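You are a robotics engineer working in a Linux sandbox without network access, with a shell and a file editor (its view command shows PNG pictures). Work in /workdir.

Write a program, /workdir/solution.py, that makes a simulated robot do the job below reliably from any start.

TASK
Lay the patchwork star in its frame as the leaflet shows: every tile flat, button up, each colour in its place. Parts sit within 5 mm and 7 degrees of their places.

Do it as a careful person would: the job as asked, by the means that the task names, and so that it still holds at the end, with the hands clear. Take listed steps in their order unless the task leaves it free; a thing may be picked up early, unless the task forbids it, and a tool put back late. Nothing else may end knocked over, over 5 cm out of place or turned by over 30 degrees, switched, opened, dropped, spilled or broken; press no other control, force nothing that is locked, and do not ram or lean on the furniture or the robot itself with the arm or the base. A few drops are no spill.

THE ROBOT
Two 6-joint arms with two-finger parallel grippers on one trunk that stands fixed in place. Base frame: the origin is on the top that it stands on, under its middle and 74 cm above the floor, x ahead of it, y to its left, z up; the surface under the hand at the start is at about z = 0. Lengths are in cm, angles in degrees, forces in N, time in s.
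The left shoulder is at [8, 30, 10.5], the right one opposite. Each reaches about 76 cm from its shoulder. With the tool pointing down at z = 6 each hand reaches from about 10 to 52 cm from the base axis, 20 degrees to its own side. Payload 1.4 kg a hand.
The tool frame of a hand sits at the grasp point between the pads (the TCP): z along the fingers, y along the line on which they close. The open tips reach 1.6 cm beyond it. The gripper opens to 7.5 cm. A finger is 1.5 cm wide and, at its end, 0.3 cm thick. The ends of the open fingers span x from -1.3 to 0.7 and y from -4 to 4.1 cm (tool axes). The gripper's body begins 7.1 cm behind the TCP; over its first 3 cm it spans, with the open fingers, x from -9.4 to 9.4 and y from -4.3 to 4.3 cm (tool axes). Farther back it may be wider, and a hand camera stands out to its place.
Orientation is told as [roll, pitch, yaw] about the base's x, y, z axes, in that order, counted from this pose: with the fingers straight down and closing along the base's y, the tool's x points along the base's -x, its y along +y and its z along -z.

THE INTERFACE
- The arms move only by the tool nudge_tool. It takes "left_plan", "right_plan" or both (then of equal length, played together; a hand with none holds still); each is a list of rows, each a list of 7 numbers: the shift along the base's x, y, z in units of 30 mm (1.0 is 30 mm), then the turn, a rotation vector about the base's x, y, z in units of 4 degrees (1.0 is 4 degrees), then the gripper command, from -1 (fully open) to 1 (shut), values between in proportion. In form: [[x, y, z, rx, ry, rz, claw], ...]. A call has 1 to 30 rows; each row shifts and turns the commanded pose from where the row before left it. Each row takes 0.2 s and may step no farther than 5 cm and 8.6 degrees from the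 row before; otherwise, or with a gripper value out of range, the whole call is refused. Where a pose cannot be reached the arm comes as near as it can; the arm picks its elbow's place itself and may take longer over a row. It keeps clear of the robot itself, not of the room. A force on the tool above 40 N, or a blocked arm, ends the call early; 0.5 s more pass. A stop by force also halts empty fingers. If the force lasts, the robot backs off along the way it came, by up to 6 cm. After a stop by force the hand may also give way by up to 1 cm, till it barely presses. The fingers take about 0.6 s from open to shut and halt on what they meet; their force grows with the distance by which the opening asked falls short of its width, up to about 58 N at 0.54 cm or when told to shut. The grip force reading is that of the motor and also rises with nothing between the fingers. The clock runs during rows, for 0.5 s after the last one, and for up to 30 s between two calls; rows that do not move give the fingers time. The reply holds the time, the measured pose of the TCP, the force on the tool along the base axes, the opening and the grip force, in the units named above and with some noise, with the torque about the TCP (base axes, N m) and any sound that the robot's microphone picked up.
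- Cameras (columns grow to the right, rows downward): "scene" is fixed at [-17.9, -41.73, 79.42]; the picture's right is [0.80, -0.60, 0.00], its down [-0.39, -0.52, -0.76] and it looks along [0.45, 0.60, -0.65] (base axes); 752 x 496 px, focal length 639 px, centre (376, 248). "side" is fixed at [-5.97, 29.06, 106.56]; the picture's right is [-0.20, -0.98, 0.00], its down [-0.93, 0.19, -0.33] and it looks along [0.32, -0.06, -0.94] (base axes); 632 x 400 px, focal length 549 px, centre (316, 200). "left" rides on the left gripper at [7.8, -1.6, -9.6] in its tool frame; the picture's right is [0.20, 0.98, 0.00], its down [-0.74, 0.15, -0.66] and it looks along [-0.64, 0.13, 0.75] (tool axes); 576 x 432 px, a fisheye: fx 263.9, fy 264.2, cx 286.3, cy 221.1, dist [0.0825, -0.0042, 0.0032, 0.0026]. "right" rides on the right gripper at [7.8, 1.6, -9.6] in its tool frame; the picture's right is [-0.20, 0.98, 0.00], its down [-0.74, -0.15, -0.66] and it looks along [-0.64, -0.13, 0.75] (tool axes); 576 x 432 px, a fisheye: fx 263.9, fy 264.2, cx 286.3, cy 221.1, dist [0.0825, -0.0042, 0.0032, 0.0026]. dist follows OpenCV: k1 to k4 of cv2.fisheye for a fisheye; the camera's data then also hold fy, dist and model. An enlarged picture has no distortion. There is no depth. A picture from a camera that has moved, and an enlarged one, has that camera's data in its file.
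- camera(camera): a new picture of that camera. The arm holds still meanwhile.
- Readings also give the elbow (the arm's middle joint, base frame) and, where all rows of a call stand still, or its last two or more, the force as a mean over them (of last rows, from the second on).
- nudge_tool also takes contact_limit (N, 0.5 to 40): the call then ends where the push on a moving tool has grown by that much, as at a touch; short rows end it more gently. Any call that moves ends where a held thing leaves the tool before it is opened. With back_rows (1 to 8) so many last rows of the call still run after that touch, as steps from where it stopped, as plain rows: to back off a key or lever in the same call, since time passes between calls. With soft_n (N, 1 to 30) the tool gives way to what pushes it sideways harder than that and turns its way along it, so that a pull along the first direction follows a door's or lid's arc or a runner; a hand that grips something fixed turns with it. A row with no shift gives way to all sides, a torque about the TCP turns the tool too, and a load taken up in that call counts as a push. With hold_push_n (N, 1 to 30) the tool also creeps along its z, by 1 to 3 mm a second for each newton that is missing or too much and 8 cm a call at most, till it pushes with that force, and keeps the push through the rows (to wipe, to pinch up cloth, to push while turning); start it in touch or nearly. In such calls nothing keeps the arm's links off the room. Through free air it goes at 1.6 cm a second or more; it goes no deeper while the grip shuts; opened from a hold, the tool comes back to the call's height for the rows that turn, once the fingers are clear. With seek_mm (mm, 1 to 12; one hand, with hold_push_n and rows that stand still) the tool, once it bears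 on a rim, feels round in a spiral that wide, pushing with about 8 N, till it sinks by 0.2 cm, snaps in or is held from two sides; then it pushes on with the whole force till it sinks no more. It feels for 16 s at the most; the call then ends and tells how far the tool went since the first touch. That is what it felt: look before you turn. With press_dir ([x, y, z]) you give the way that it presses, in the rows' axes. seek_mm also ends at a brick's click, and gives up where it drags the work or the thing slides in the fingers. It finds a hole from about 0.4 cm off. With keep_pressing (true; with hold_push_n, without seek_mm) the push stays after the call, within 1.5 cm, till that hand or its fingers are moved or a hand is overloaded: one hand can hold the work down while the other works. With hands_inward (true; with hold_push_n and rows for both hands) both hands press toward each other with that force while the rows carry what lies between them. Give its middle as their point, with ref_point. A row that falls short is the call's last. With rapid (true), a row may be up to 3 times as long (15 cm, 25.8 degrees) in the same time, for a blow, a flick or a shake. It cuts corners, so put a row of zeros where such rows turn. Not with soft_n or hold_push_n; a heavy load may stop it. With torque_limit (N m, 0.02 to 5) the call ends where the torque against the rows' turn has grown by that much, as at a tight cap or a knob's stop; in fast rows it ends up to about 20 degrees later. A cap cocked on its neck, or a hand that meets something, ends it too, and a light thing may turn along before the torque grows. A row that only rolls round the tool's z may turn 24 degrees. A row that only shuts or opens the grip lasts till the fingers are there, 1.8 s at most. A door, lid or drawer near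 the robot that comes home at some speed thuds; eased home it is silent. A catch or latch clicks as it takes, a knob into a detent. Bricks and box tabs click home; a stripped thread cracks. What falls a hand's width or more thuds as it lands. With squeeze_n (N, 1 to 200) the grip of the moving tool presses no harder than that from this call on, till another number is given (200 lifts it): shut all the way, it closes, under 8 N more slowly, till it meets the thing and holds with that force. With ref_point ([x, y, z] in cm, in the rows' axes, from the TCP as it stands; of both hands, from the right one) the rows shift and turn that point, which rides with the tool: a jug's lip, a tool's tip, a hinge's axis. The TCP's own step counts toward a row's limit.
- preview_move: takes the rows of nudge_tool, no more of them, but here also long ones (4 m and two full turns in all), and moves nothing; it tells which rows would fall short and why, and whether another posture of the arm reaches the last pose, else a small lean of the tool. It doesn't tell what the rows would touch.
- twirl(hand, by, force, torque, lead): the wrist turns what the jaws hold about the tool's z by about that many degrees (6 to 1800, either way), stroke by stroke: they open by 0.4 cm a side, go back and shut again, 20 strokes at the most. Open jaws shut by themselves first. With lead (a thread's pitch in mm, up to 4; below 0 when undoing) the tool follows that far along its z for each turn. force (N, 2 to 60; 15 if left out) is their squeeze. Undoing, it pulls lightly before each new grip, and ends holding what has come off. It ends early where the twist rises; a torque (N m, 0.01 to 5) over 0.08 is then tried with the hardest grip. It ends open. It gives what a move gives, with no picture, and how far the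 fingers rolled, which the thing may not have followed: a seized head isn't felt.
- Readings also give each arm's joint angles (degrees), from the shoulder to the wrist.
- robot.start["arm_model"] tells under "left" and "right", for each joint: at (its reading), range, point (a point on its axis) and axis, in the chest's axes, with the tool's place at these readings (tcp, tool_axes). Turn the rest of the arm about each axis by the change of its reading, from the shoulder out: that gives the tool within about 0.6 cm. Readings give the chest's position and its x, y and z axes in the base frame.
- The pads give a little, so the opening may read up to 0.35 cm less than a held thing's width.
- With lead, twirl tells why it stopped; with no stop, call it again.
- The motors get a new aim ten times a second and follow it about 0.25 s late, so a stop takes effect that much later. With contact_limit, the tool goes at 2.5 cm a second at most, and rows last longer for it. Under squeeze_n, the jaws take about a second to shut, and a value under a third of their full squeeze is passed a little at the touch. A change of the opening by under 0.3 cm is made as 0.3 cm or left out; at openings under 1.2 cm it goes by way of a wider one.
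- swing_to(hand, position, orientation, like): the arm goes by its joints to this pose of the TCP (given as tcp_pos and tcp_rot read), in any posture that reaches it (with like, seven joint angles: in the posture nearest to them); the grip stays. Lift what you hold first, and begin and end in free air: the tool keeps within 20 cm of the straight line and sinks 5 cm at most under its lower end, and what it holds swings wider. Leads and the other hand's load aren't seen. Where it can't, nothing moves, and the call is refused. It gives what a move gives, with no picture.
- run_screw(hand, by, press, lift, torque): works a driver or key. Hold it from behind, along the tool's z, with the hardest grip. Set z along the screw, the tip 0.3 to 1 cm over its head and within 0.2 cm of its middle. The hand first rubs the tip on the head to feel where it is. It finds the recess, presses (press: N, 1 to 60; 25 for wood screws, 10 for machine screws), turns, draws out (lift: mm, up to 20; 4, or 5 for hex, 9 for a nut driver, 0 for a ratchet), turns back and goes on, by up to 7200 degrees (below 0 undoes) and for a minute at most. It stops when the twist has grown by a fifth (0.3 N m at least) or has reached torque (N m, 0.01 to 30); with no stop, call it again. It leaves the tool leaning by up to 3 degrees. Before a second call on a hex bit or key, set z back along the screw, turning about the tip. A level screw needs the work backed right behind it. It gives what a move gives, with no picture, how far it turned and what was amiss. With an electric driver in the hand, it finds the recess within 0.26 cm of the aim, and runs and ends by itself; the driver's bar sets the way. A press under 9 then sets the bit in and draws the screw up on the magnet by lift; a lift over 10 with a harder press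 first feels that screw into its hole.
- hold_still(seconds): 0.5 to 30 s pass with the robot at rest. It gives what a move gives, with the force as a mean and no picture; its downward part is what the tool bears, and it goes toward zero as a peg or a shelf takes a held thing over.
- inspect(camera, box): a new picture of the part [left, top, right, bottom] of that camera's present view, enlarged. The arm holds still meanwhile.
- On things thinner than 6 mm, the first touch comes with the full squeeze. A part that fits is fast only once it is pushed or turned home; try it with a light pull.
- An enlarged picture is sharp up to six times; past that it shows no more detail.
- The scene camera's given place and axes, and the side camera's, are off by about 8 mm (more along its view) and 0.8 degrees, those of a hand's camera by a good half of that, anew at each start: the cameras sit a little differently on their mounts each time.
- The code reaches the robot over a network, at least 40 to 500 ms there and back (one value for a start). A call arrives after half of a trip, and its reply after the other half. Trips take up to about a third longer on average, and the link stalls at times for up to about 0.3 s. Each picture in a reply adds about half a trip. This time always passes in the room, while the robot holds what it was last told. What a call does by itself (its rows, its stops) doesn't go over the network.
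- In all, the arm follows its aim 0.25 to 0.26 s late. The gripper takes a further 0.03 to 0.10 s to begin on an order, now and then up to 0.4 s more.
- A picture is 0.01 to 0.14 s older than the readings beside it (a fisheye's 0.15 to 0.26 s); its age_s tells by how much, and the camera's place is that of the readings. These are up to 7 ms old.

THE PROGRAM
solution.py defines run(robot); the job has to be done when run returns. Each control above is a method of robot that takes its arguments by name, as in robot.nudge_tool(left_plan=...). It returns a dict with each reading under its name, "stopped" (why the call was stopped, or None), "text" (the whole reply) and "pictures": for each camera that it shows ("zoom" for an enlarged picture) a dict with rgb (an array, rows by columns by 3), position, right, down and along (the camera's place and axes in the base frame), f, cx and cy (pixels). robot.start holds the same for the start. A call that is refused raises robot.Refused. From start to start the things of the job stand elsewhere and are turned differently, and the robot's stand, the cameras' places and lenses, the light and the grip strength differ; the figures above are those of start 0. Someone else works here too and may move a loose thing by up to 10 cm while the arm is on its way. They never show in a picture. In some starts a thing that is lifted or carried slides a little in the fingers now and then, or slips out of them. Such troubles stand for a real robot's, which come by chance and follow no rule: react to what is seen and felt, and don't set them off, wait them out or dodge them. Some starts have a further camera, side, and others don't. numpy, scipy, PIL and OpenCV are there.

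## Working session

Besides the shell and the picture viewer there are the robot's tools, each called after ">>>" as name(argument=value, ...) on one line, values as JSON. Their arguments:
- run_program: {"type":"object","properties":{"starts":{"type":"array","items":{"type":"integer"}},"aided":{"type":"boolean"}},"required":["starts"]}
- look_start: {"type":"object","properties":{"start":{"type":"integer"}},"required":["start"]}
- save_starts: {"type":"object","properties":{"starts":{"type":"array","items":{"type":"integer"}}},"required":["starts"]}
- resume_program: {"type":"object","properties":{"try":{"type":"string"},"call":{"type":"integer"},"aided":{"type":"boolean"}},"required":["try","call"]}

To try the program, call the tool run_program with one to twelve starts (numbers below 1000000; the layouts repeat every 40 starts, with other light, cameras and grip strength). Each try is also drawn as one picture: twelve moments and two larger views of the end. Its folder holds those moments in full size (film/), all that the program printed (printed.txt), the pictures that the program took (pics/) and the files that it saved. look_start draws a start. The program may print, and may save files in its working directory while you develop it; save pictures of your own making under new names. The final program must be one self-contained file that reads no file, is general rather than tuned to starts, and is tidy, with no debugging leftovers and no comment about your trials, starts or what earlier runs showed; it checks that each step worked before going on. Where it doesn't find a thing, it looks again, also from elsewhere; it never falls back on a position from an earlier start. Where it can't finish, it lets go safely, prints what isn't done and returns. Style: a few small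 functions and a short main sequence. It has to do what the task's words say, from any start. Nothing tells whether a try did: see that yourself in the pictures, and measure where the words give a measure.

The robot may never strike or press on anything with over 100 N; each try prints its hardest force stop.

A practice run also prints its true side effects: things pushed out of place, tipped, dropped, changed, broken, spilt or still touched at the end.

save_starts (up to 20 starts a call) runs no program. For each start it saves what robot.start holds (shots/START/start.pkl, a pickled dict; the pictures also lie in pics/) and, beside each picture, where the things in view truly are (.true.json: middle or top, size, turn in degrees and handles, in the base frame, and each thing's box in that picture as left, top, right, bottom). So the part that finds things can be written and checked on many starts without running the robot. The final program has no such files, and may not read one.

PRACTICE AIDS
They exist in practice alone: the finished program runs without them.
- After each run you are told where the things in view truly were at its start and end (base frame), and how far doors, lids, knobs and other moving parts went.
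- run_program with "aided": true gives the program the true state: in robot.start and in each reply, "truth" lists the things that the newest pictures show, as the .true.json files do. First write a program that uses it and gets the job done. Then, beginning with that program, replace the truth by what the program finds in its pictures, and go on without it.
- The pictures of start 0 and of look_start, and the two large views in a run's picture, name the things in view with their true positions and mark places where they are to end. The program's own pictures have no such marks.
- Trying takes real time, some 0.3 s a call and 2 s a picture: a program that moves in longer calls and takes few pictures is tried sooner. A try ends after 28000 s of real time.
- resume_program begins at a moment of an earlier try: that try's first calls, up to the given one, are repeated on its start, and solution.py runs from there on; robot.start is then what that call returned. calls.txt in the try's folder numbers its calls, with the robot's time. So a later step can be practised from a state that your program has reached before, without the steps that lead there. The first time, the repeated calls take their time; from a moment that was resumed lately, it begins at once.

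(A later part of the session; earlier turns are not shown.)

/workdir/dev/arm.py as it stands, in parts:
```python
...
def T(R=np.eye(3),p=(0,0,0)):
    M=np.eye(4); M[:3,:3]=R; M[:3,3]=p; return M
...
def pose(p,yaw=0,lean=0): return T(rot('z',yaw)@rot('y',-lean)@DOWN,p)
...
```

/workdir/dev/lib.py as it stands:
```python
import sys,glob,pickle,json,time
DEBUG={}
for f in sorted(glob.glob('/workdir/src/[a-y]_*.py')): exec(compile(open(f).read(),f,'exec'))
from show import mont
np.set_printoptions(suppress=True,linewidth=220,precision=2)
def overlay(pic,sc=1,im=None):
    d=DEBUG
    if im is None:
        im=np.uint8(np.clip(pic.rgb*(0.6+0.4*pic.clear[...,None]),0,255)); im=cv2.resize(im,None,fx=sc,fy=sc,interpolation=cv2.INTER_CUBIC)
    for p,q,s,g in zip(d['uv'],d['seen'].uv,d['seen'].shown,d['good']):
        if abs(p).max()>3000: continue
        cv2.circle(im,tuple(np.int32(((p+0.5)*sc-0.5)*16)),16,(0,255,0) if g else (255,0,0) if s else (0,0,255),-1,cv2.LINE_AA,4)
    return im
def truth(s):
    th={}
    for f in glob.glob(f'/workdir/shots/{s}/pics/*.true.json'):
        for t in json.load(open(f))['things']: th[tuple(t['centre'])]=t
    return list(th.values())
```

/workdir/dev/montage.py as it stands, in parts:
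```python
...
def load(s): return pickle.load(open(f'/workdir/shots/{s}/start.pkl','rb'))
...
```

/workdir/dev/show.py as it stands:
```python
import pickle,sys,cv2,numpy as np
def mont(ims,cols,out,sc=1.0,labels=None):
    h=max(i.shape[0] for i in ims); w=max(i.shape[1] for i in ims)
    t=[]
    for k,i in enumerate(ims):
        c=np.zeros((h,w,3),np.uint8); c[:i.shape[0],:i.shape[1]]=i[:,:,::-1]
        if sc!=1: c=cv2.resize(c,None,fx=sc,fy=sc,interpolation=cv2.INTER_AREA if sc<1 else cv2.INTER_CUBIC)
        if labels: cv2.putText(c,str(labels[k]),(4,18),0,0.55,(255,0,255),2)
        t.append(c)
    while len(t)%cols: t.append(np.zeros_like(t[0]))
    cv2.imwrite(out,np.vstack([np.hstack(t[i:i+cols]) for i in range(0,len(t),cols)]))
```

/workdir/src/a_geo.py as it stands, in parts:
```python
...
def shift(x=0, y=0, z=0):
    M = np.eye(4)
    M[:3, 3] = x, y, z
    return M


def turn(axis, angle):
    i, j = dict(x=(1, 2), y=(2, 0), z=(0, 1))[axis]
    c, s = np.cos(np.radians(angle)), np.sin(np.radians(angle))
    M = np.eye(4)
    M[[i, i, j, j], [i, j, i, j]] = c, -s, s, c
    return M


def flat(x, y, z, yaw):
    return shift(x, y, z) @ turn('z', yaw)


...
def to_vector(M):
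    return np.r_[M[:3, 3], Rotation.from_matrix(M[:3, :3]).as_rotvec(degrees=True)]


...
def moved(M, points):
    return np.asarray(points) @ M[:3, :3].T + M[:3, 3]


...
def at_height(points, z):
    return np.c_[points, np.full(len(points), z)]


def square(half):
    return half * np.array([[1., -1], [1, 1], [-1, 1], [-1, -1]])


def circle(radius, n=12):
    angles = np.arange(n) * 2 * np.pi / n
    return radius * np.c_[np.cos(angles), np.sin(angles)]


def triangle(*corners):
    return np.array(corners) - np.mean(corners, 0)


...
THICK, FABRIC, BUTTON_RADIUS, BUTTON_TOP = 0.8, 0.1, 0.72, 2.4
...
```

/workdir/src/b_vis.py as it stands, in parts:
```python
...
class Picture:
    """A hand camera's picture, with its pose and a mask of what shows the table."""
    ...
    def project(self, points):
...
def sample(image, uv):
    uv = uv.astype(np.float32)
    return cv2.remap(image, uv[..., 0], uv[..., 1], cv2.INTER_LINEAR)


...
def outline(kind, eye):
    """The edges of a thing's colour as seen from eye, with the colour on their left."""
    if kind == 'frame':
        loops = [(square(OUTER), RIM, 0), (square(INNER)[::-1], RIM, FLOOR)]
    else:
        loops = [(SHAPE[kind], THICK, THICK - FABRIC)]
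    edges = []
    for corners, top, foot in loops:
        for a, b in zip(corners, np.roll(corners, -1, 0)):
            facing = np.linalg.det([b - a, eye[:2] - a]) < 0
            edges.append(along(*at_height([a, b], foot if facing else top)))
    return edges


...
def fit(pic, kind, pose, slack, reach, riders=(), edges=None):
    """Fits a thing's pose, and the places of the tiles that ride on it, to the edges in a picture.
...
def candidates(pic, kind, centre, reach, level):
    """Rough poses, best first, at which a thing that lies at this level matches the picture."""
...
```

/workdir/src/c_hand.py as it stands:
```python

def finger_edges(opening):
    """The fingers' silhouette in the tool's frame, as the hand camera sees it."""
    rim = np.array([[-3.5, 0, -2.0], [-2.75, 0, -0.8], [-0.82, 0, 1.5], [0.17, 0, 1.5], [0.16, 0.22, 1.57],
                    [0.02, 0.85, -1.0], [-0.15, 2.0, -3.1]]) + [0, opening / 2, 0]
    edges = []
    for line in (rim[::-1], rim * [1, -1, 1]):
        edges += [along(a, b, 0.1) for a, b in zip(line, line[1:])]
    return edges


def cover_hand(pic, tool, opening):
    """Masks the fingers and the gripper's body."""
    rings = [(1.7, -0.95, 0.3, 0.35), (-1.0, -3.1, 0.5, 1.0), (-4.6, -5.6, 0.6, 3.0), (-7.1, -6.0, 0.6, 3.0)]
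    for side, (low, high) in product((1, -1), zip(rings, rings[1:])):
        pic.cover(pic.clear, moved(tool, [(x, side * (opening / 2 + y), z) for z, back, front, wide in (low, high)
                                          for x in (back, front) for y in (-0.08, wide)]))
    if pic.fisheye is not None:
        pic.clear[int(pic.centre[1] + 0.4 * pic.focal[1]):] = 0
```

```bash
cd /workdir/src; python - <<'EOF'
s=open('c_hand.py').read()
a=s.index("    rim = np.array"); b=s.index("    edges = []")
s=s[:a]+"""    rim = np.array([[-3.24, 0.1, -1.49], [-2.03, 0.03, -0.07], [-0.54, 0, 1.55], [0.41, 0, 1.56], [0.62, 0.2, 1.63],
                    [0.58, 0.74, -1.16], [0.59, 1.52, -3.04]]) + [0, opening / 2, 0]
"""+s[b:]
s=s.replace("[(1.7, -0.95, 0.3, 0.35), (-1.0, -3.1, 0.5, 1.0), (-4.6, -5.6, 0.6, 3.0), (-7.1, -6.0, 0.6, 3.0)]","[(1.72, -0.7, 0.7, 0.32), (-1.1, -3.0, 0.7, 0.85), (-4.6, -5.5, 0.7, 2.5), (-7.1, -6.0, 0.7, 2.5)]")
open('c_hand.py','w').write(s)
EOF
cd ../dev; cat >> lib.py <<'EOF'
DOWN4=np.diag([-1.,1,-1,1])
def toolof(d,side):
    r=d[side+'_tcp_rot']; return shift(*d[side+'_tcp_pos'])@turn('z',r[2])@turn('y',r[1])@turn('x',r[0])@DOWN4
def mountof(data,d,side):
    p=Picture(data); p.pose=inv(toolof(d,side))@p.pose; p.rgb=60*np.log(np.clip(p.rgb,20,140))
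    r=fit(p,'finger',np.eye(4),[.5,.5,.5,.4,.4,.4],1.2,edges=finger_edges(d[side+'_gripper_width']))
    return inv(r.pose)@p.pose
def prep(data,d,side,mount):
    p=Picture(data); t=toolof(d,side); p.pose=t@mount; cover_hand(p,t,d[side+'_gripper_width']); return p
EOF
cat > t4.py <<'EOF'
from lib import *
ims=[]
for s in (0,6):
    st=pickle.load(open(f'../shots/{s}/start.pkl','rb')); m=mountof(st['pictures']['left'],st,'left')
    fr=[t for t in truth(s) if 'frame' in t['name']][0]; F=flat(*fr['centre'][:2],0,fr['yaw'])
    L=[l for l in pickle.load(open(f'../runs/006_start{s}/log.pkl','rb')) if l[0]=='pic']; M=F; ref=None
    for l in L:
        p=prep(l[3],l[6],'left',m)
        if ref is None: print([to_vector(c) for c in candidates(p,'frame',(30,20 if s==0 else 0),30,0)])
        r=fit(p,'frame',M,[1,1,1,3,3,5],1.0); r=fit(p,'frame',r.pose,[1,1,1,3,3,5],0.3); M=r.pose
        t=toolof(l[6],'left'); true=F@inv(M)@t
        e=np.r_[true[:3,3]-t[:3,3],to_vector(true@inv(t))[3:]]
        if ref is None: ref=e; print('ref',e,r.shares[0].T); ims.append(overlay(p,1.5))
        print('%-9s'%l[2],e-ref,'lead',l[4]-l[5])
mont(ims,2,'../out/a.png')
EOF
python t4.py
```

```text
[array([29.33, 23.33,  0.  ,  0.  ,  0.  ,  5.  ])]
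ref [-0.13 -0.01  0.27 -0.89  1.56 -1.52] [[1.   1.   0.28 0.93 0.26 1.   1.   0.94]
 [0.98 0.96 0.25 0.89 0.2  0.94 0.71 0.9 ]]
j0 2      [0. 0. 0. 0. 0. 0.] lead [ 0.51 -0.49 -0.54 -0.03 -0.05  0.01]
j0 0      [ 0.07  0.11  0.03 -0.03 -0.02  0.38] lead [-0.18  0.81 -1.04  0.1   0.58  0.57]
j0 relax  [0.04 0.13 0.01 0.05 0.08 0.36] lead [-0.06 -0.08 -0.3   0.08  0.15  0.03]
j0 -2     [ 0.05  0.17 -0.01  0.26  0.02  0.47] lead [-0.56 -0.22 -0.21 -0.62 -0.1  -0.24]
j0 0      [ 0.08 -0.   -0.03  0.14 -0.12  0.11] lead [ 0.51 -0.59  0.04  0.48 -0.48  0.03]
j0 relax  [ 0.03  0.02 -0.02  0.14 -0.04  0.13] lead [ 0.04 -0.16 -0.29  0.06  0.04 -0.02]
j1 2      [ 0.03  0.01 -0.03  0.12  0.03  0.1 ] lead [ 0.43 -1.08 -0.25 -0.63  0.05 -0.62]
j1 0      [ 0.04  0.02 -0.04  0.11  0.    0.08] lead [ 0.36 -1.77 -0.21 -0.23  0.03 -0.64]
j1 relax  [ 0.06  0.07 -0.    0.1   0.06  0.18] lead [ 0.13 -0.13 -0.42  0.09  0.04 -0.01]
j1 -2     [ 0.01  0.13 -0.01  0.17  0.05  0.36] lead [-0.11 -0.67  0.45 -0.53 -0.01 -0.27]
j1 0      [ 0.01  0.07 -0.01  0.14  0.1   0.2 ] lead [ 0.16 -1.1   0.51 -0.47 -0.   -0.62]
j1 relax  [ 0.04  0.12 -0.01  0.02  0.01  0.3 ] lead [ 0.18 -0.3  -0.14 -0.12 -0.01 -0.05]
j2 2      [ 0.11  0.03  0.02 -0.08 -0.05  0.26] lead [ 0.15 -0.69  1.13 -0.17  0.52 -0.3 ]
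j2 0      [ 0.08  0.07 -0.02  0.14 -0.09  0.11] lead [ 0.   -0.35 -0.98  0.38 -0.13 -0.13]
j2 relax  [ 0.09  0.07 -0.01  0.04 -0.11  0.21] lead [ 0.08 -0.25 -0.03 -0.02 -0.04  0.03]
j2 -2     [ 0.01  0.06 -0.03  0.22  0.    0.09] lead [-0.03 -1.04 -0.99  0.53  0.03 -0.02]
j2 0      [0.05 0.03 0.01 0.09 0.03 0.12] lead [ 0.19 -0.35  0.8  -0.3   0.   -0.64]
j2 relax  [ 0.08  0.04 -0.    0.1  -0.06  0.12] lead [ 0.04 -0.24 -0.01 -0.07  0.09 -0.01]
j3 2      [ 0.17 -0.   -0.02  0.02 -0.32  0.27] lead [ 0.17 -0.23  0.74  0.98  0.02  0.06]
j3 0      [0.03 0.09 0.02 0.15 0.05 0.23] lead [-0.05  0.65  0.34 -0.84  0.05  0.29]
j3 relax  [ 0.09  0.09 -0.01  0.04 -0.03  0.24] lead [ 0.14 -0.21  0.   -0.13 -0.01 -0.06]
j3 -2     [0.01 0.11 0.01 0.31 0.07 0.3 ] lead [-0.03 -0.21 -0.06 -0.79 -0.15 -0.23]
j3 0      [ 0.13  0.05 -0.02  0.04 -0.21  0.12] lead [-0.04 -0.19 -0.03  1.18 -0.06  0.17]
j3 relax  [ 0.05  0.05  0.    0.14 -0.11  0.12] lead [-0.04 -0.28 -0.01  0.17  0.13  0.1 ]
j4 2      [ 0.13 -0.01 -0.02 -0.12 -0.15  0.22] lead [ 0.03 -0.23  0.65  0.9   1.08 -0.63]
j4 0      [ 0.14  0.1  -0.03  0.26 -0.19  0.22] lead [ 0.07 -0.13  0.09  0.8  -1.24 -0.18]
j4 relax  [ 0.08  0.04 -0.01  0.12 -0.08  0.12] lead [-0.07 -0.24 -0.05  0.12 -0.03  0.03]
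j4 -2     [ 0.13  0.12 -0.01  0.24 -0.28  0.22] lead [ 0.02 -0.2  -0.06  0.85 -1.22 -0.02]
j4 0      [ 0.09  0.03  0.   -0.11 -0.15  0.25] lead [-0.01  0.58 -0.05  0.56  1.02 -0.08]
j4 relax  [ 0.06  0.1  -0.01  0.05 -0.04  0.24] lead [ 0.04 -0.19 -0.05  0.13  0.18  0.03]
j5 2      [ 0.11  0.03 -0.03 -0.17 -0.22  0.17] lead [-0.04 -0.26  0.03  0.71  0.75  0.68]
j5 0      [ 0.06 -0.03  0.01 -0.05 -0.13  0.21] lead [-0.11  0.52 -1.03  0.84  0.73 -0.46]
j5 relax  [ 0.05  0.    0.    0.05 -0.03  0.11] lead [ 0.01 -0.18 -0.13  0.3   0.06 -0.08]
j5 -2     [ 0.1   0.04 -0.03  0.09 -0.19  0.37] lead [-0.05 -0.25 -1.13  0.49  0.05 -0.15]
j5 0      [ 0.1   0.09 -0.04  0.05 -0.13  0.24] lead [-0.09 -0.21 -1.16  0.74  0.06  0.9 ]
j5 relax  [ 0.06  0.07 -0.02  0.09 -0.17  0.28] lead [-0.01 -0.33 -0.09  0.23 -0.01  0.12]
fine      [ 0.08  0.17  0.01  0.25 -0.09  0.24] lead [-0.01  0.16 -0.51 -0.2  -0.57  0.69]
fine      [ 0.03  0.09 -0.01  0.15  0.01  0.29] lead [-0.03 -0.32 -0.62 -0.72 -0.07 -0.21]
fine      [ 0.1   0.15 -0.05  0.18 -0.06  0.42] lead [-0.34 -0.37 -1.2   0.63 -0.03  0.22]
fine      [ 0.06  0.04 -0.01  0.15 -0.29  0.12] lead [-0.05  0.85 -0.56  0.97  0.07 -0.19]
fine      [0.04 0.09 0.   0.06 0.05 0.41] lead [-0.22 -0.63 -0.86 -0.1   0.42 -0.66]
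fine      [ 0.1   0.12 -0.05  0.1  -0.25  0.4 ] lead [-0.24 -0.38 -1.01  0.66 -0.47  0.18]
fine      [ 0.07  0.1  -0.01  0.07 -0.08  0.33] lead [-0.02  0.02 -1.12  0.32 -0.5  -0.63]
fine      [0.03 0.02 0.01 0.11 0.05 0.15] lead [ 0.25  0.06  0.73 -0.75 -0.05 -0.67]
fine      [ 0.05  0.08 -0.04  0.14  0.08  0.23] lead [-0.16 -0.95 -0.32 -0.55 -0.   -0.6 ]
fine      [ 0.01  0.05  0.03 -0.05 -0.03  0.26] lead [ 0.02  0.86 -1.03 -0.63  0.32 -0.31]
fine      [ 0.09  0.1  -0.03  0.01 -0.08  0.31] lead [-0.08 -0.38 -0.55  0.5   0.29  0.81]
fine      [ 0.01  0.03 -0.03  0.08  0.06  0.2 ] lead [ 0.   -0.75 -0.62 -0.68 -0.1  -0.5 ]
fine      [ 0.1  -0.    0.02 -0.01 -0.14  0.12] lead [ 0.22 -0.05  0.78  0.65 -0.12 -0.37]
fine      [ 0.02  0.15 -0.01  0.1   0.12  0.35] lead [-0.15 -0.07  0.04 -0.75  0.07 -0.05]
[array([25.33, -0.67,  0.  ,  0.  ,  0.  ,  5.  ])]
ref [-0.4  -0.34  0.16 -1.3   0.33 -2.91] [[1.   0.25 1.   0.7  1.   0.27 1.   1.  ]
 [0.93 0.22 0.92 0.65 0.9  0.27 0.96 0.83]]
j0 2      [0. 0. 0. 0. 0. 0.] lead [ 0.22  0.32 -0.2  -0.3   0.3  -0.12]
j0 0      [ 0.11  0.13 -0.03 -0.03  0.12  0.2 ] lead [-0.14  0.12 -0.15 -1.    0.33 -0.04]
j0 relax  [ 0.09  0.1  -0.03 -0.06  0.12  0.19] lead [-0.    0.02 -0.27 -0.16  0.27  0.12]
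j0 -2     [ 0.03  0.13 -0.01  0.03  0.    0.26] lead [-0.38  0.57  0.41 -0.91  0.32  0.04]
j0 0      [ 0.14  0.13  0.01 -0.16  0.14  0.29] lead [-0.29  0.44  0.46 -0.91  0.78  0.05]
j0 relax  [ 0.14  0.12 -0.   -0.12  0.12  0.2 ] lead [-0.03  0.04 -0.28 -0.18  0.27 -0.03]
j1 2      [ 0.18  0.15 -0.01 -0.05  0.12  0.34] lead [-0.18  1.23 -0.16 -0.95  0.26 -0.32]
j1 0      [ 0.15  0.13 -0.06 -0.04  0.22  0.23] lead [-0.2  -1.73  0.5  -0.92  0.26  0.57]
j1 relax  [ 0.13  0.12 -0.03 -0.08  0.12  0.22] lead [-0.1  -0.11 -0.26 -0.16  0.35  0.13]
j1 -2     [ 0.09  0.09 -0.04  0.    0.08  0.08] lead [-0.33 -1.55 -1.04  0.68  0.8   0.55]
j1 0      [ 0.06  0.08  0.   -0.04 -0.03  0.09] lead [-0.02  1.23  0.47 -0.93 -0.13 -0.26]
j1 relax  [ 0.08  0.09 -0.04 -0.04  0.09  0.09] lead [-0.01  0.   -0.26 -0.17  0.22 -0.02]
j2 2      [ 0.08  0.11 -0.02 -0.15  0.1   0.28] lead [-0.15  0.62  0.7  -0.86 -0.16  0.54]
j2 0      [ 0.09  0.14 -0.01 -0.12  0.18  0.29] lead [-0.08  0.46 -0.55 -0.33  0.7  -0.48]
j2 relax  [ 0.1   0.13 -0.03 -0.11  0.16  0.28] lead [-0.04 -0.11 -0.13 -0.21  0.27  0.04]
j2 -2     [ 0.09  0.08 -0.02 -0.13 -0.01  0.21] lead [-0.07  1.08 -1.21  0.48  0.66 -0.44]
j2 0      [ 0.14  0.1  -0.01 -0.16  0.1   0.27] lead [-0.17  1.24 -1.13  0.49  0.64  0.54]
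j2 relax  [ 0.14  0.1  -0.02 -0.07  0.1   0.27] lead [-0.1  -0.09 -0.27 -0.15  0.35  0.09]
j3 2      [ 0.2  -0.02 -0.05 -0.43 -0.    0.28] lead [-0.03  0.46 -0.66  1.11  0.21  0.04]
j3 0      [ 0.1   0.13 -0.01  0.01  0.04  0.16] lead [-0.07  0.42 -0.65 -1.06  0.19 -0.03]
j3 relax  [ 0.11  0.12 -0.01 -0.12  0.13  0.25] lead [ 0.   -0.14 -0.18 -0.14  0.16  0.09]
j3 -2     [ 0.09  0.13 -0.04  0.09  0.    0.18] lead [-0.02 -0.05 -0.21 -1.19  0.28 -0.48]
j3 0      [ 0.17  0.03 -0.01 -0.28 -0.07  0.21] lead [-0.02  0.4  -0.23  1.29 -0.11 -0.1 ]
j3 relax  [ 0.12  0.12 -0.02 -0.08  0.12  0.22] lead [-0.03 -0.07 -0.27  0.23  0.24  0.02]
j4 2      [ 0.12  0.   -0.02 -0.19  0.11  0.28] lead [-0.02  0.4  -0.57  1.1   0.93  0.08]
j4 0      [ 0.14  0.14 -0.03  0.06  0.05  0.2 ] lead [-0.04  0.97 -0.95 -0.47 -1.14 -0.51]
j4 relax  [ 0.12  0.11 -0.04 -0.04  0.15  0.2 ] lead [-0.05 -0.15 -0.18 -0.05  0.1   0.04]
j4 -2     [ 0.14  0.13 -0.01 -0.06 -0.12  0.22] lead [-0.03  0.35 -0.15 -0.55 -1.22  0.56]
j4 0      [ 0.08  0.09 -0.01 -0.11  0.21  0.21] lead [-0.04  0.06  0.47 -0.98  1.08 -0.51]
j4 relax  [ 0.12  0.09 -0.02 -0.07  0.12  0.21] lead [-0.05 -0.14 -0.24 -0.04  0.27  0.05]
j5 2      [ 0.1   0.11 -0.01 -0.2   0.19  0.18] lead [-0.11  0.38 -0.54 -0.1   0.77  0.66]
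j5 0      [ 0.09  0.03  0.   -0.2   0.12  0.3 ] lead [-0.18  0.07 -0.4   1.1   0.75 -0.49]
j5 relax  [ 0.06  0.09 -0.01 -0.12  0.03  0.19] lead [-0.13 -0.23 -0.11  0.04  0.3   0.05]
j5 -2     [ 0.09  0.09 -0.05  0.01  0.12  0.24] lead [ 0.09 -0.13 -0.11 -0.85  0.16 -0.55]
j5 0      [ 0.1   0.1  -0.02 -0.08  0.02  0.16] lead [-0.18 -0.11  0.09 -0.06  0.24  0.93]
j5 relax  [ 0.1   0.1  -0.03 -0.06  0.02  0.18] lead [-0.08 -0.15 -0.21  0.04  0.16  0.14]
fine      [ 0.22  0.14 -0.   -0.1   0.09  0.38] lead [-0.2   1.15 -0.05 -0.27  0.16 -0.46]
fine      [ 0.   -0.02 -0.02 -0.22  0.08 -0.03] lead [ 0.34  0.2  -1.46  1.05  0.14  0.14]
fine      [ 0.19  0.03 -0.02 -0.23 -0.03  0.27] lead [-0.11  1.12 -1.25  1.08  0.15  0.71]
fine      [ 0.14  0.06 -0.06 -0.19 -0.05  0.12] lead [-0.02 -0.38  0.3   1.06  0.17  0.66]
fine      [ 0.02 -0.01 -0.08 -0.1  -0.01 -0.05] lead [ 0.09 -1.34 -1.34  1.32  0.31  0.13]
fine      [ 0.06  0.07  0.01 -0.14  0.07  0.09] lead [ 0.01  1.11 -1.14  0.76  0.11  0.03]
fine      [ 0.06 -0.02  0.01 -0.25 -0.06  0.12] lead [ 0.1   1.07  0.44  1.33  0.01 -0.05]
fine      [ 0.1   0.1  -0.07 -0.03  0.03  0.13] lead [-0.09 -1.24 -0.71  0.02  0.29  0.59]
fine      [ 0.15  0.13 -0.06  0.03  0.15  0.38] lead [-0.19 -0.9  -0.32 -0.66  0.09 -0.5 ]
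fine      [ 0.09 -0.01 -0.   -0.32 -0.1   0.09] lead [ 0.2   1.2  -1.16  1.19 -0.52 -0.54]
fine      [ 0.09  0.11 -0.05 -0.02  0.08  0.09] lead [-0.15 -1.52 -0.56 -0.21  0.69  0.51]
fine      [ 0.11  0.07 -0.05 -0.1   0.05  0.21] lead [-0.12 -0.73 -0.66  1.08  0.14 -0.21]
fine      [ 0.12  0.12 -0.09  0.13  0.07  0.29] lead [-0.19 -1.79 -1.05 -0.45  0.19 -0.6 ]
fine      [ 0.08 -0.02 -0.08 -0.13 -0.02  0.06] lead [-0.01 -1.35  0.38  0.75  0.07 -0.22]
```

View /workdir/out/a.png

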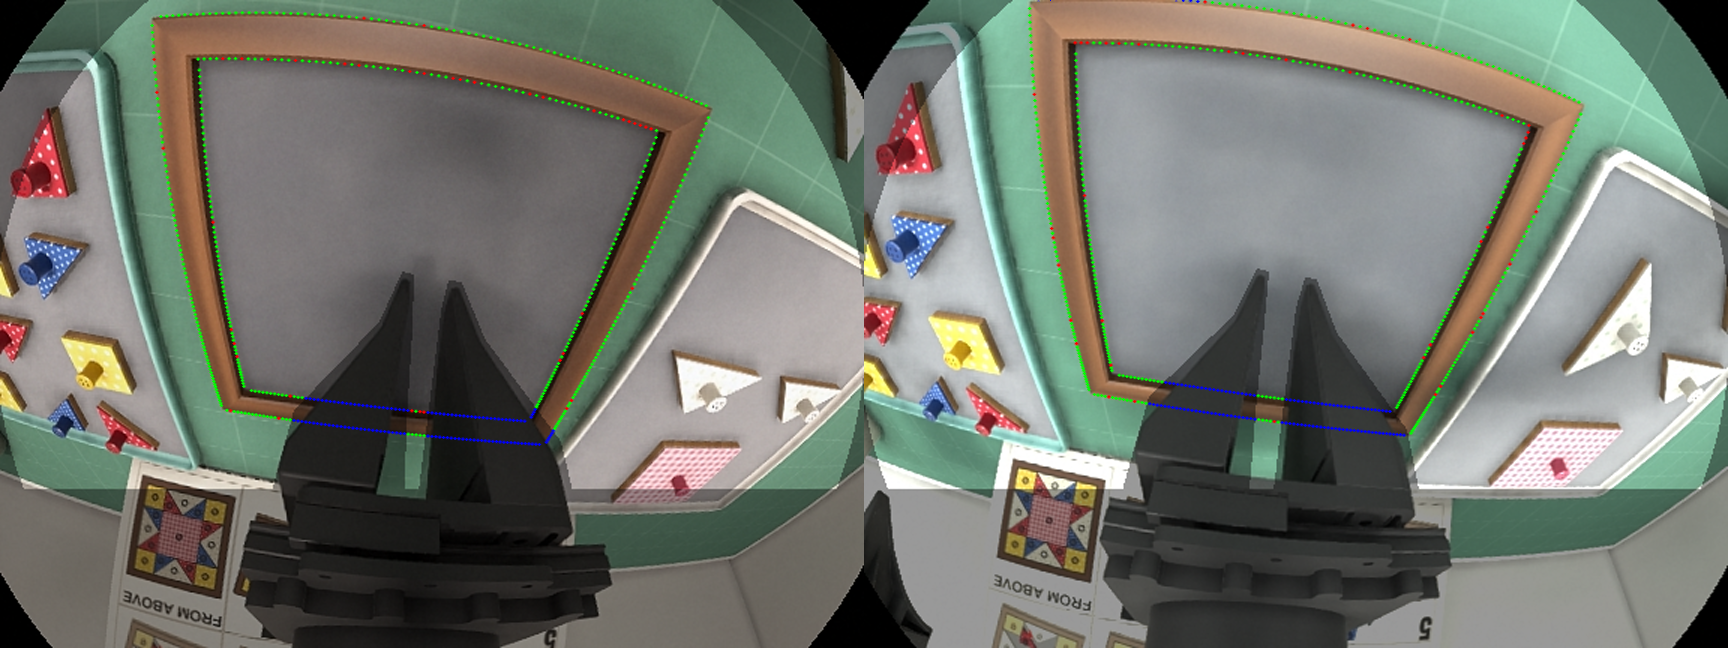

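```bash
cd /workdir/dev; cat > t5.py <<'EOF'
from lib import *
L={l[2]:l for l in pickle.load(open('../runs/007_start0/log.pkl','rb')) if l[0]=='pic'}
st=pickle.load(open(f'../shots/0/start.pkl','rb')); m=mountof(st['pictures']['left'],st,'left')
ims=[]
for k,base,c in (('white','A',(32.5,44)),('pink','A',(43,50)),('blue','C',(31.9,3.6)),('yellow','C',(31.9,-4))):
    p=prep(L[base][3],L[base][6],'left',m); M=candidates(p,k,c,7,0.5)[0]
    r=fit(p,k,M,[1,1,.6,2,2,10],0.6); print(k,to_vector(r.pose),r.shares[0].T.ravel())
    z=prep(L[k][3],L[k][6],'left',m); r2=fit(z,k,r.pose,[1,1,1,3,3,10],0.3); print('   ',to_vector(inv(r.pose)@r2.pose),r2.shares[0].T.ravel(),'z',r2.pose[2,3],r2.pose[:2,2]*57)
    im=cv2.resize(L[k][3]['rgb'],None,fx=3,fy=3,interpolation=cv2.INTER_CUBIC)
    def dr(P,col): cv2.polylines(im,[np.int32(((z.project(moved(r2.pose,P))+.5)*3-.5)*16)],True,col,1,cv2.LINE_AA,4)
    dr(at_height(SHAPE[k],0),(0,255,255)); dr(at_height(SHAPE[k],THICK),(0,0,0)); dr(at_height(circle(.7,40),2.4),(0,255,0)); dr(at_height(circle(.7,40),THICK),(255,0,255))
    u=np.int32(z.project(r2.pose[:3,3])*3); u=np.clip(u,[520,380],[1728-520,1728-520])
    ims.append(im[u[1]-380:u[1]+420,u[0]-500:u[0]+500])
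    f=fit(p,'frame',flat(28.8,23.3,0,3),[1,1,1,3,3,5],1.0); print('  frame',to_vector(f.pose),to_vector(inv(f.pose)@r2.pose))
mont(ims,2,'../out/a.png')
EOF
python t5.py
```

```text
white [31.93 44.32  0.68  0.03 -0.32 88.84] [1. 1. 1. 1. 1. 1.]
    [ 0.07 -0.07 -0.11 -0.49 -0.65  0.19] [1. 1. 1. 1. 1. 1.] z 0.5726003797042569 [-0.69 -0.86]
  frame [29.55 23.53 -0.74  0.83 -0.85  4.04] [ 3.94 20.66  0.97  0.11  0.09 84.98]
pink [43.14 50.57  0.98  1.44 -1.01  4.22] [0.35 1.   1.   1.   0.32 1.   1.   0.97]
    [ 0.07  0.08 -0.03  0.05 -0.07  0.06] [0.38 1.   1.   1.   0.38 1.   1.   1.  ] z 0.9574749486984888 [-1.01 -1.52]
  frame [29.55 23.53 -0.74  0.83 -0.85  4.04] [15.55 26.12  1.1   0.66 -0.24  0.24]
blue [31.32  2.18  0.66 -0.43 -0.9  -2.92] [0.69 1.   1.   0.56 0.83 0.94]
    [ 0.01  0.05  0.06 -0.26 -0.82 -0.01] [0.81 1.   1.   0.75 1.   1.  ] z 0.7154203494437456 [-1.69  0.74]
  frame [30.11 23.28 -1.79  1.76 -2.6   4.47] [ -0.29 -20.99   3.13  -2.6    0.87  -7.36]
yellow [32.31 -4.88  0.64 -0.97 -0.63 86.57] [0.69 1.   0.69 0.06 0.62 0.88 0.69 0.06]
    [ 0.19  0.05  0.19 -1.35 -0.4   0.85] [0.75 1.   0.75 0.12 0.75 1.   0.75 0.12] z 0.8292532277122601 [-2.38 -0.08]
  frame [30.11 23.28 -1.79  1.76 -2.6   4.47] [  0.1  -27.96   3.43  -1.25   1.5   82.98]
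```

View /workdir/out/a.png

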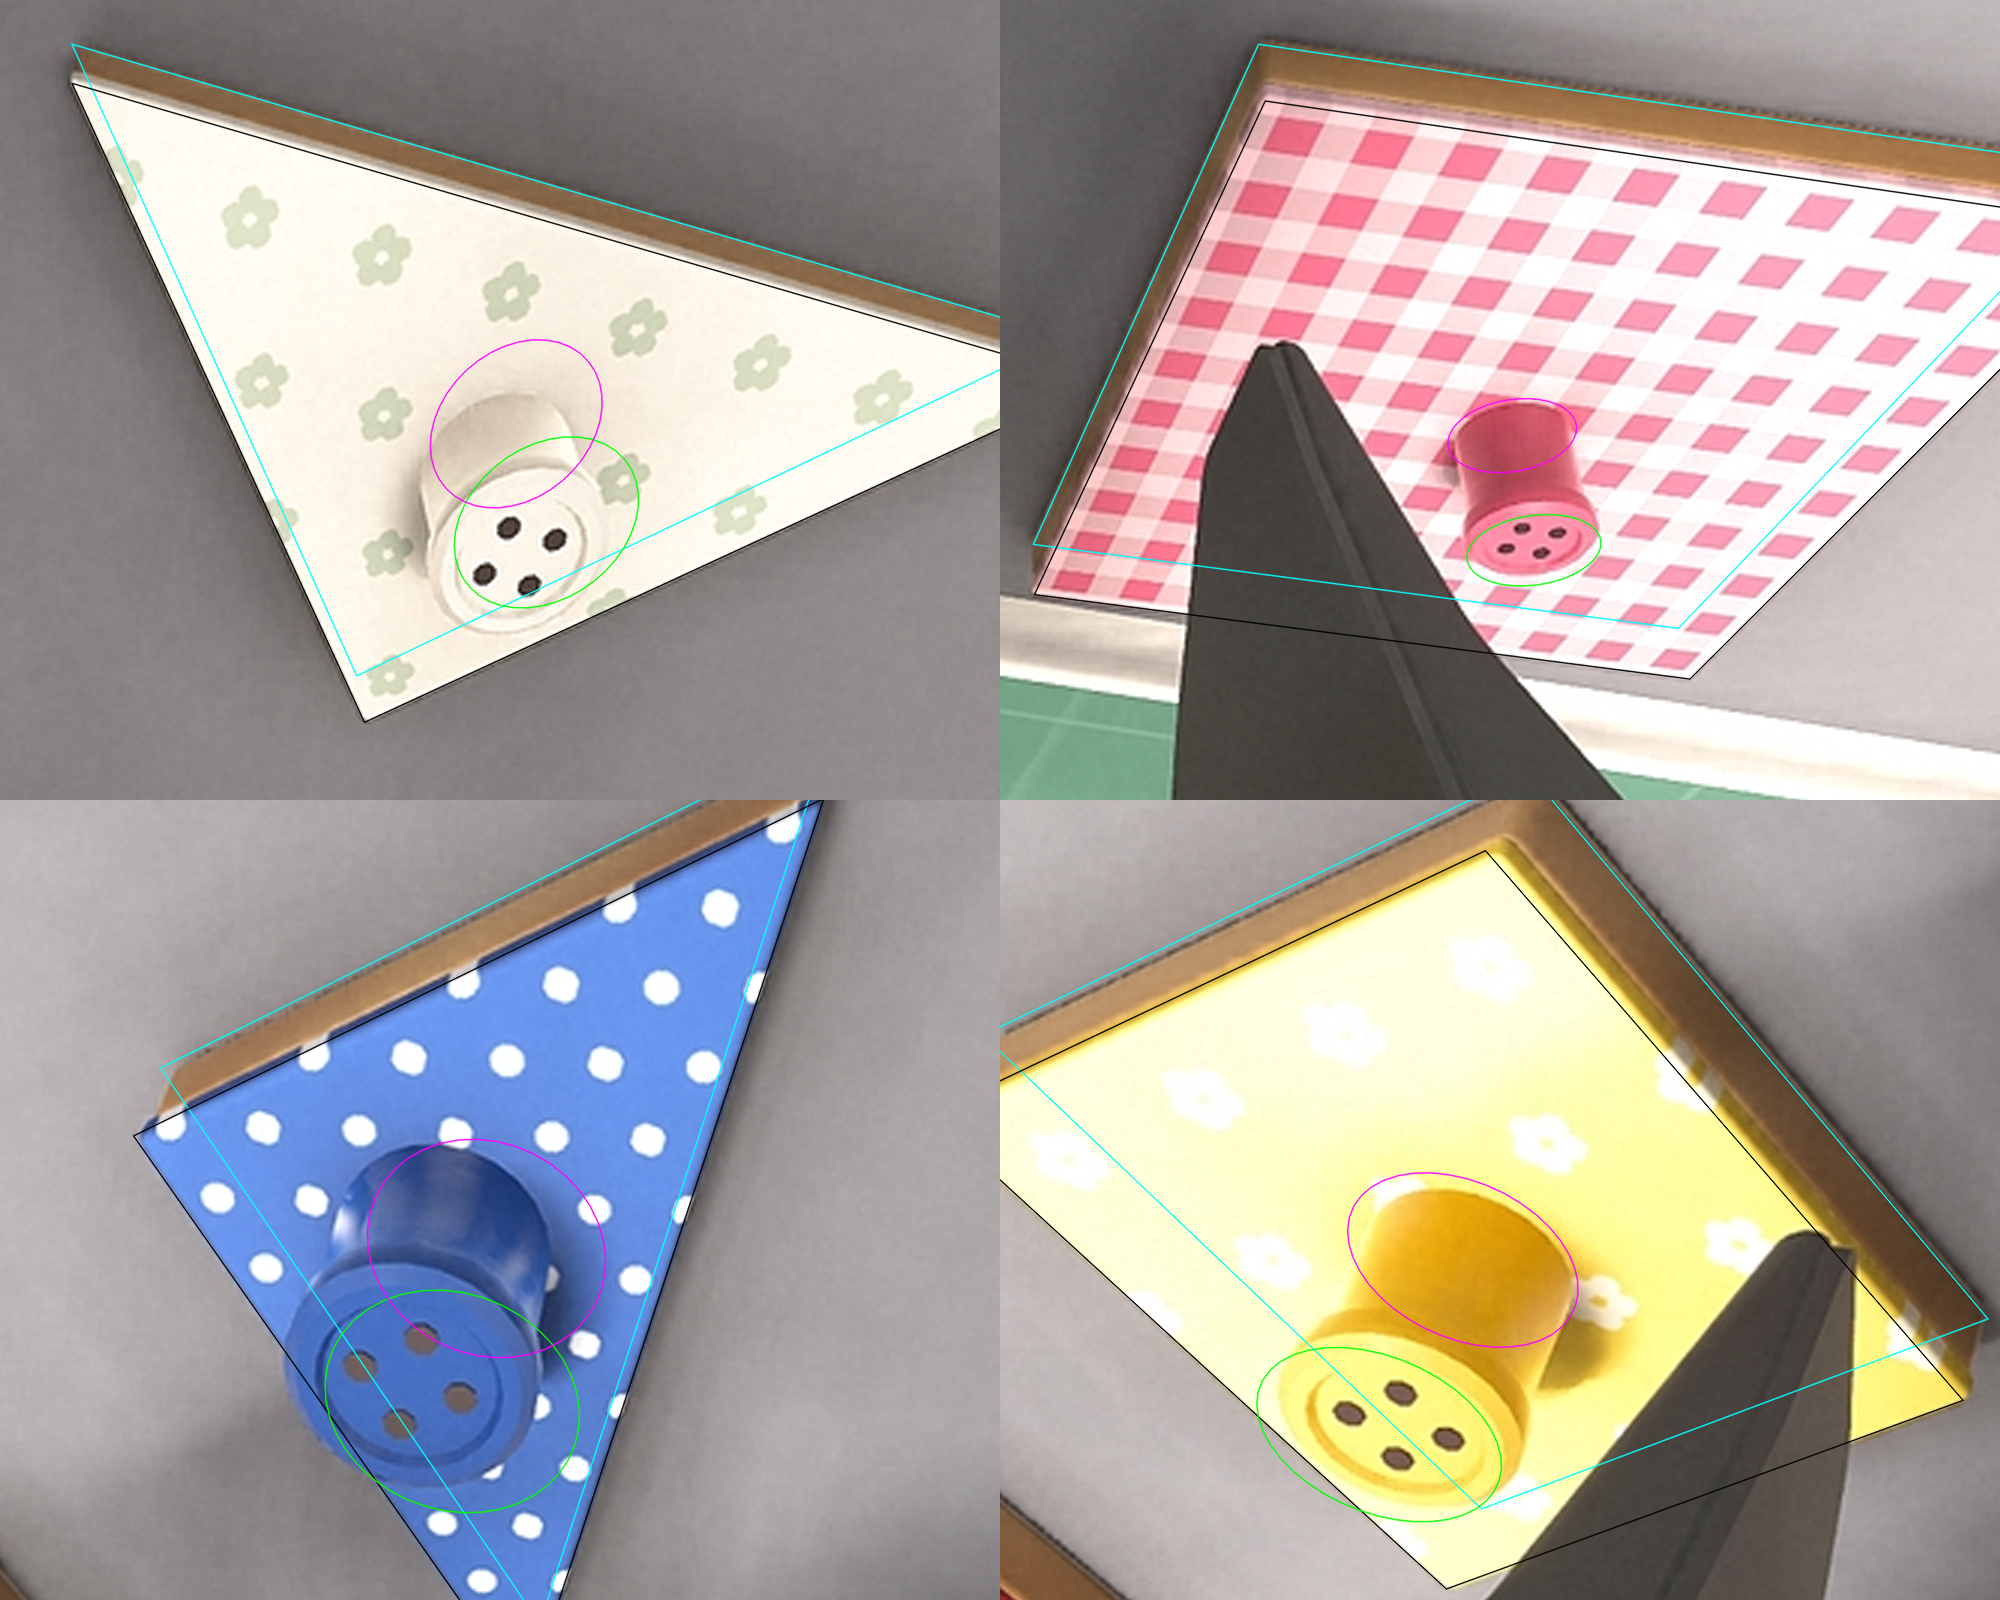

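```bash
cd /workdir/src; python - <<'EOF'
s=open('a_geo.py').read()
a=s.index("def triangle(")
s=s[:a]+'''# ---------------------------------------------------------------- the kit, as the leaflet shows it

INNER, OUTER, FLOOR, RIM = 9.0, 10.6, 1.4, 2.0
THICK, BUTTON_RADIUS, BUTTON_TOP = 0.9, 0.75, 2.4
POINT = np.array([[0, 0], [4.4, 0], [0, 4.4]]) - 1.29
SHAPE = dict(yellow=square(2.22), white=np.array([[-4.43, 1.83], [0, -2.6], [4.43, 1.83]]), red=POINT, blue=POINT,
             pink=square(4.47))
SYMMETRY = dict(yellow=90, white=360, red=360, blue=360, pink=90, frame=90)
TINT = dict(yellow=(0.6, 0.4, -0.4), white=(0.7, 0.3, 0), red=(1, -0.5, 0), blue=(-0.3, 0, 1), pink=(1, 0, 0),
            frame=(1, -1, -0.5), finger=(0, -1, 0))

'''
open('a_geo.py','w').write(s)
s=open('b_vis.py').read()
s=s.replace("[(SHAPE[kind], THICK, THICK - FABRIC)]","[(SHAPE[kind], THICK, THICK)]")
open('b_vis.py','w').write(s)
EOF
cd ../dev; cat > t6.py <<'EOF'
from lib import *
NAME={'patchwork':'frame','pink':'pink','red':'red','blue':'blue','white':'white','yellow':'yellow'}
R=[];t0=time.time()
for s in range(40):
    d=pickle.load(open(f'../shots/{s}/start.pkl','rb')); th=truth(s)
    for side in ('left','right'):
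        p=prep(d['pictures'][side],d,side,mountof(d['pictures'][side],d,side))
        c=np.median(p.rgb[375:400,240:330].reshape(-1,3),0); p.rgb*=c.mean()/c
        for kind in SYMMETRY:
            for M in candidates(p,kind,p.pose[:2,3]+[5,0],32,0 if kind=='frame' else 0.3)[:12]:
                r=fit(p,kind,M,[1,1,.7,2,2,8],0.6 if kind!='frame' else 1.2)
                ds=min(norm(np.array(t['centre'][:2])-r.pose[:2,3]) for t in th if NAME[t['name'].split()[0]]==kind)
                col=np.median(sample(p.rgb,p.project(moved(r.pose,at_height(np.vstack([SHAPE.get(kind,square(13))*k for k in(.7,.75,.8)]),THICK)))[None])[0],0)
                u=np.int32(p.project(r.pose[:3,3])); im=np.pad(overlay(p),((60,60),(60,60),(0,0)))[max(u[1],0):max(u[1],0)+120,max(u[0],0):max(u[0],0)+120]
                R.append(dict(s=s,side=side,kind=kind,ds=ds,sh=r.shares[0],pose=r.pose,col=col,im=im))
print(time.time()-t0,len(R)); pickle.dump(R,open('../out/t6.pkl','wb'))
EOF
python t6.py; cat > t6b.py <<'EOF'
from lib import *
R=pickle.load(open('../out/t6.pkl','rb'))
def q(r):
    sh=r['sh']; return min((sh[:,1]+0.1)/(sh[:,0]+0.1))*(sh[:,0].mean()>0.6)*(sh[:,0].min()>0.15 or r['kind']=='frame')
ims=[];lab=[]
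for k in SYMMETRY:
    T=[r for r in R if r['kind']==k and r['ds']<3.5]; F=[r for r in R if r['kind']==k and r['ds']>=3.5]
    print(k,len(T),np.histogram([q(r) for r in T],[0,.01,.3,.4,.5,.6,.7,.8,1.01])[0],len(F),np.histogram([q(r) for r in F],[0,.01,.3,.4,.5,.6,.7,.8,1.01])[0])
    G=[r for r in T if q(r)>.6]
    if G: print('   z',np.percentile([r['pose'][2,3] for r in G],[0,50,100]),'tilt',np.percentile([norm(r['pose'][:2,2])*57 for r in G],[50,100]),'rg,gb',np.percentile([-np.diff(np.log(r['col']+12)) for r in G],[0,100],axis=0).T.ravel())
    if k=='frame': continue
    for r in sorted(F,key=q)[-7:]+sorted([r for r in T if q(r)>0],key=q)[:7]: ims.append(r['im']); lab.append('%d%s%s %.2f'%(r['s'],k[0],'T' if r['ds']<3.5 else 'F',q(r)))
mont(ims,14,'../out/a.png',1.1,lab)
EOF
python t6b.py
```

```text
242.0054910182953 2575
yellow 23 [16  0  0  0  0  0  1  6] 559 [210 234  28  11   5   3   7  61]
   z [0.28 0.56 0.86] tilt [1.5  3.38] rg,gb [-0.06  0.12  0.21  0.9 ]
white 48 [15  0  0  0  0  0  0 33] 912 [264 554  53  22   9   6   1   3]
   z [-0.67  0.4   2.23] tilt [0.92 4.69] rg,gb [-0.07  0.04 -0.11  0.02]
red 102 [29  2  0  1  8  6 13 43] 372 [ 70 215  50  27   6   3   1   0]
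   z [-0.31  0.41  1.13] tilt [0.32 1.77] rg,gb [ 0.6   1.12 -0.26 -0.09]
blue 98 [32  1  1  7  5  7 24 21] 72 [32 14  8 11  6  1  0  0]
   z [-0.61  0.01  0.73] tilt [0.37 1.76] rg,gb [-0.42 -0.16 -0.57 -0.33]
pink 60 [ 0  0  2  5  1  5  8 39] 320 [151 160   5   1   1   1   1   0]
   z [-0.64  0.41  1.36] tilt [1.83 5.55] rg,gb [ 0.02  0.51 -0.16  0.02]
frame 9 [9 0 0 0 0 0 0 0] 0 [0 0 0 0 0 0 0 0]
```

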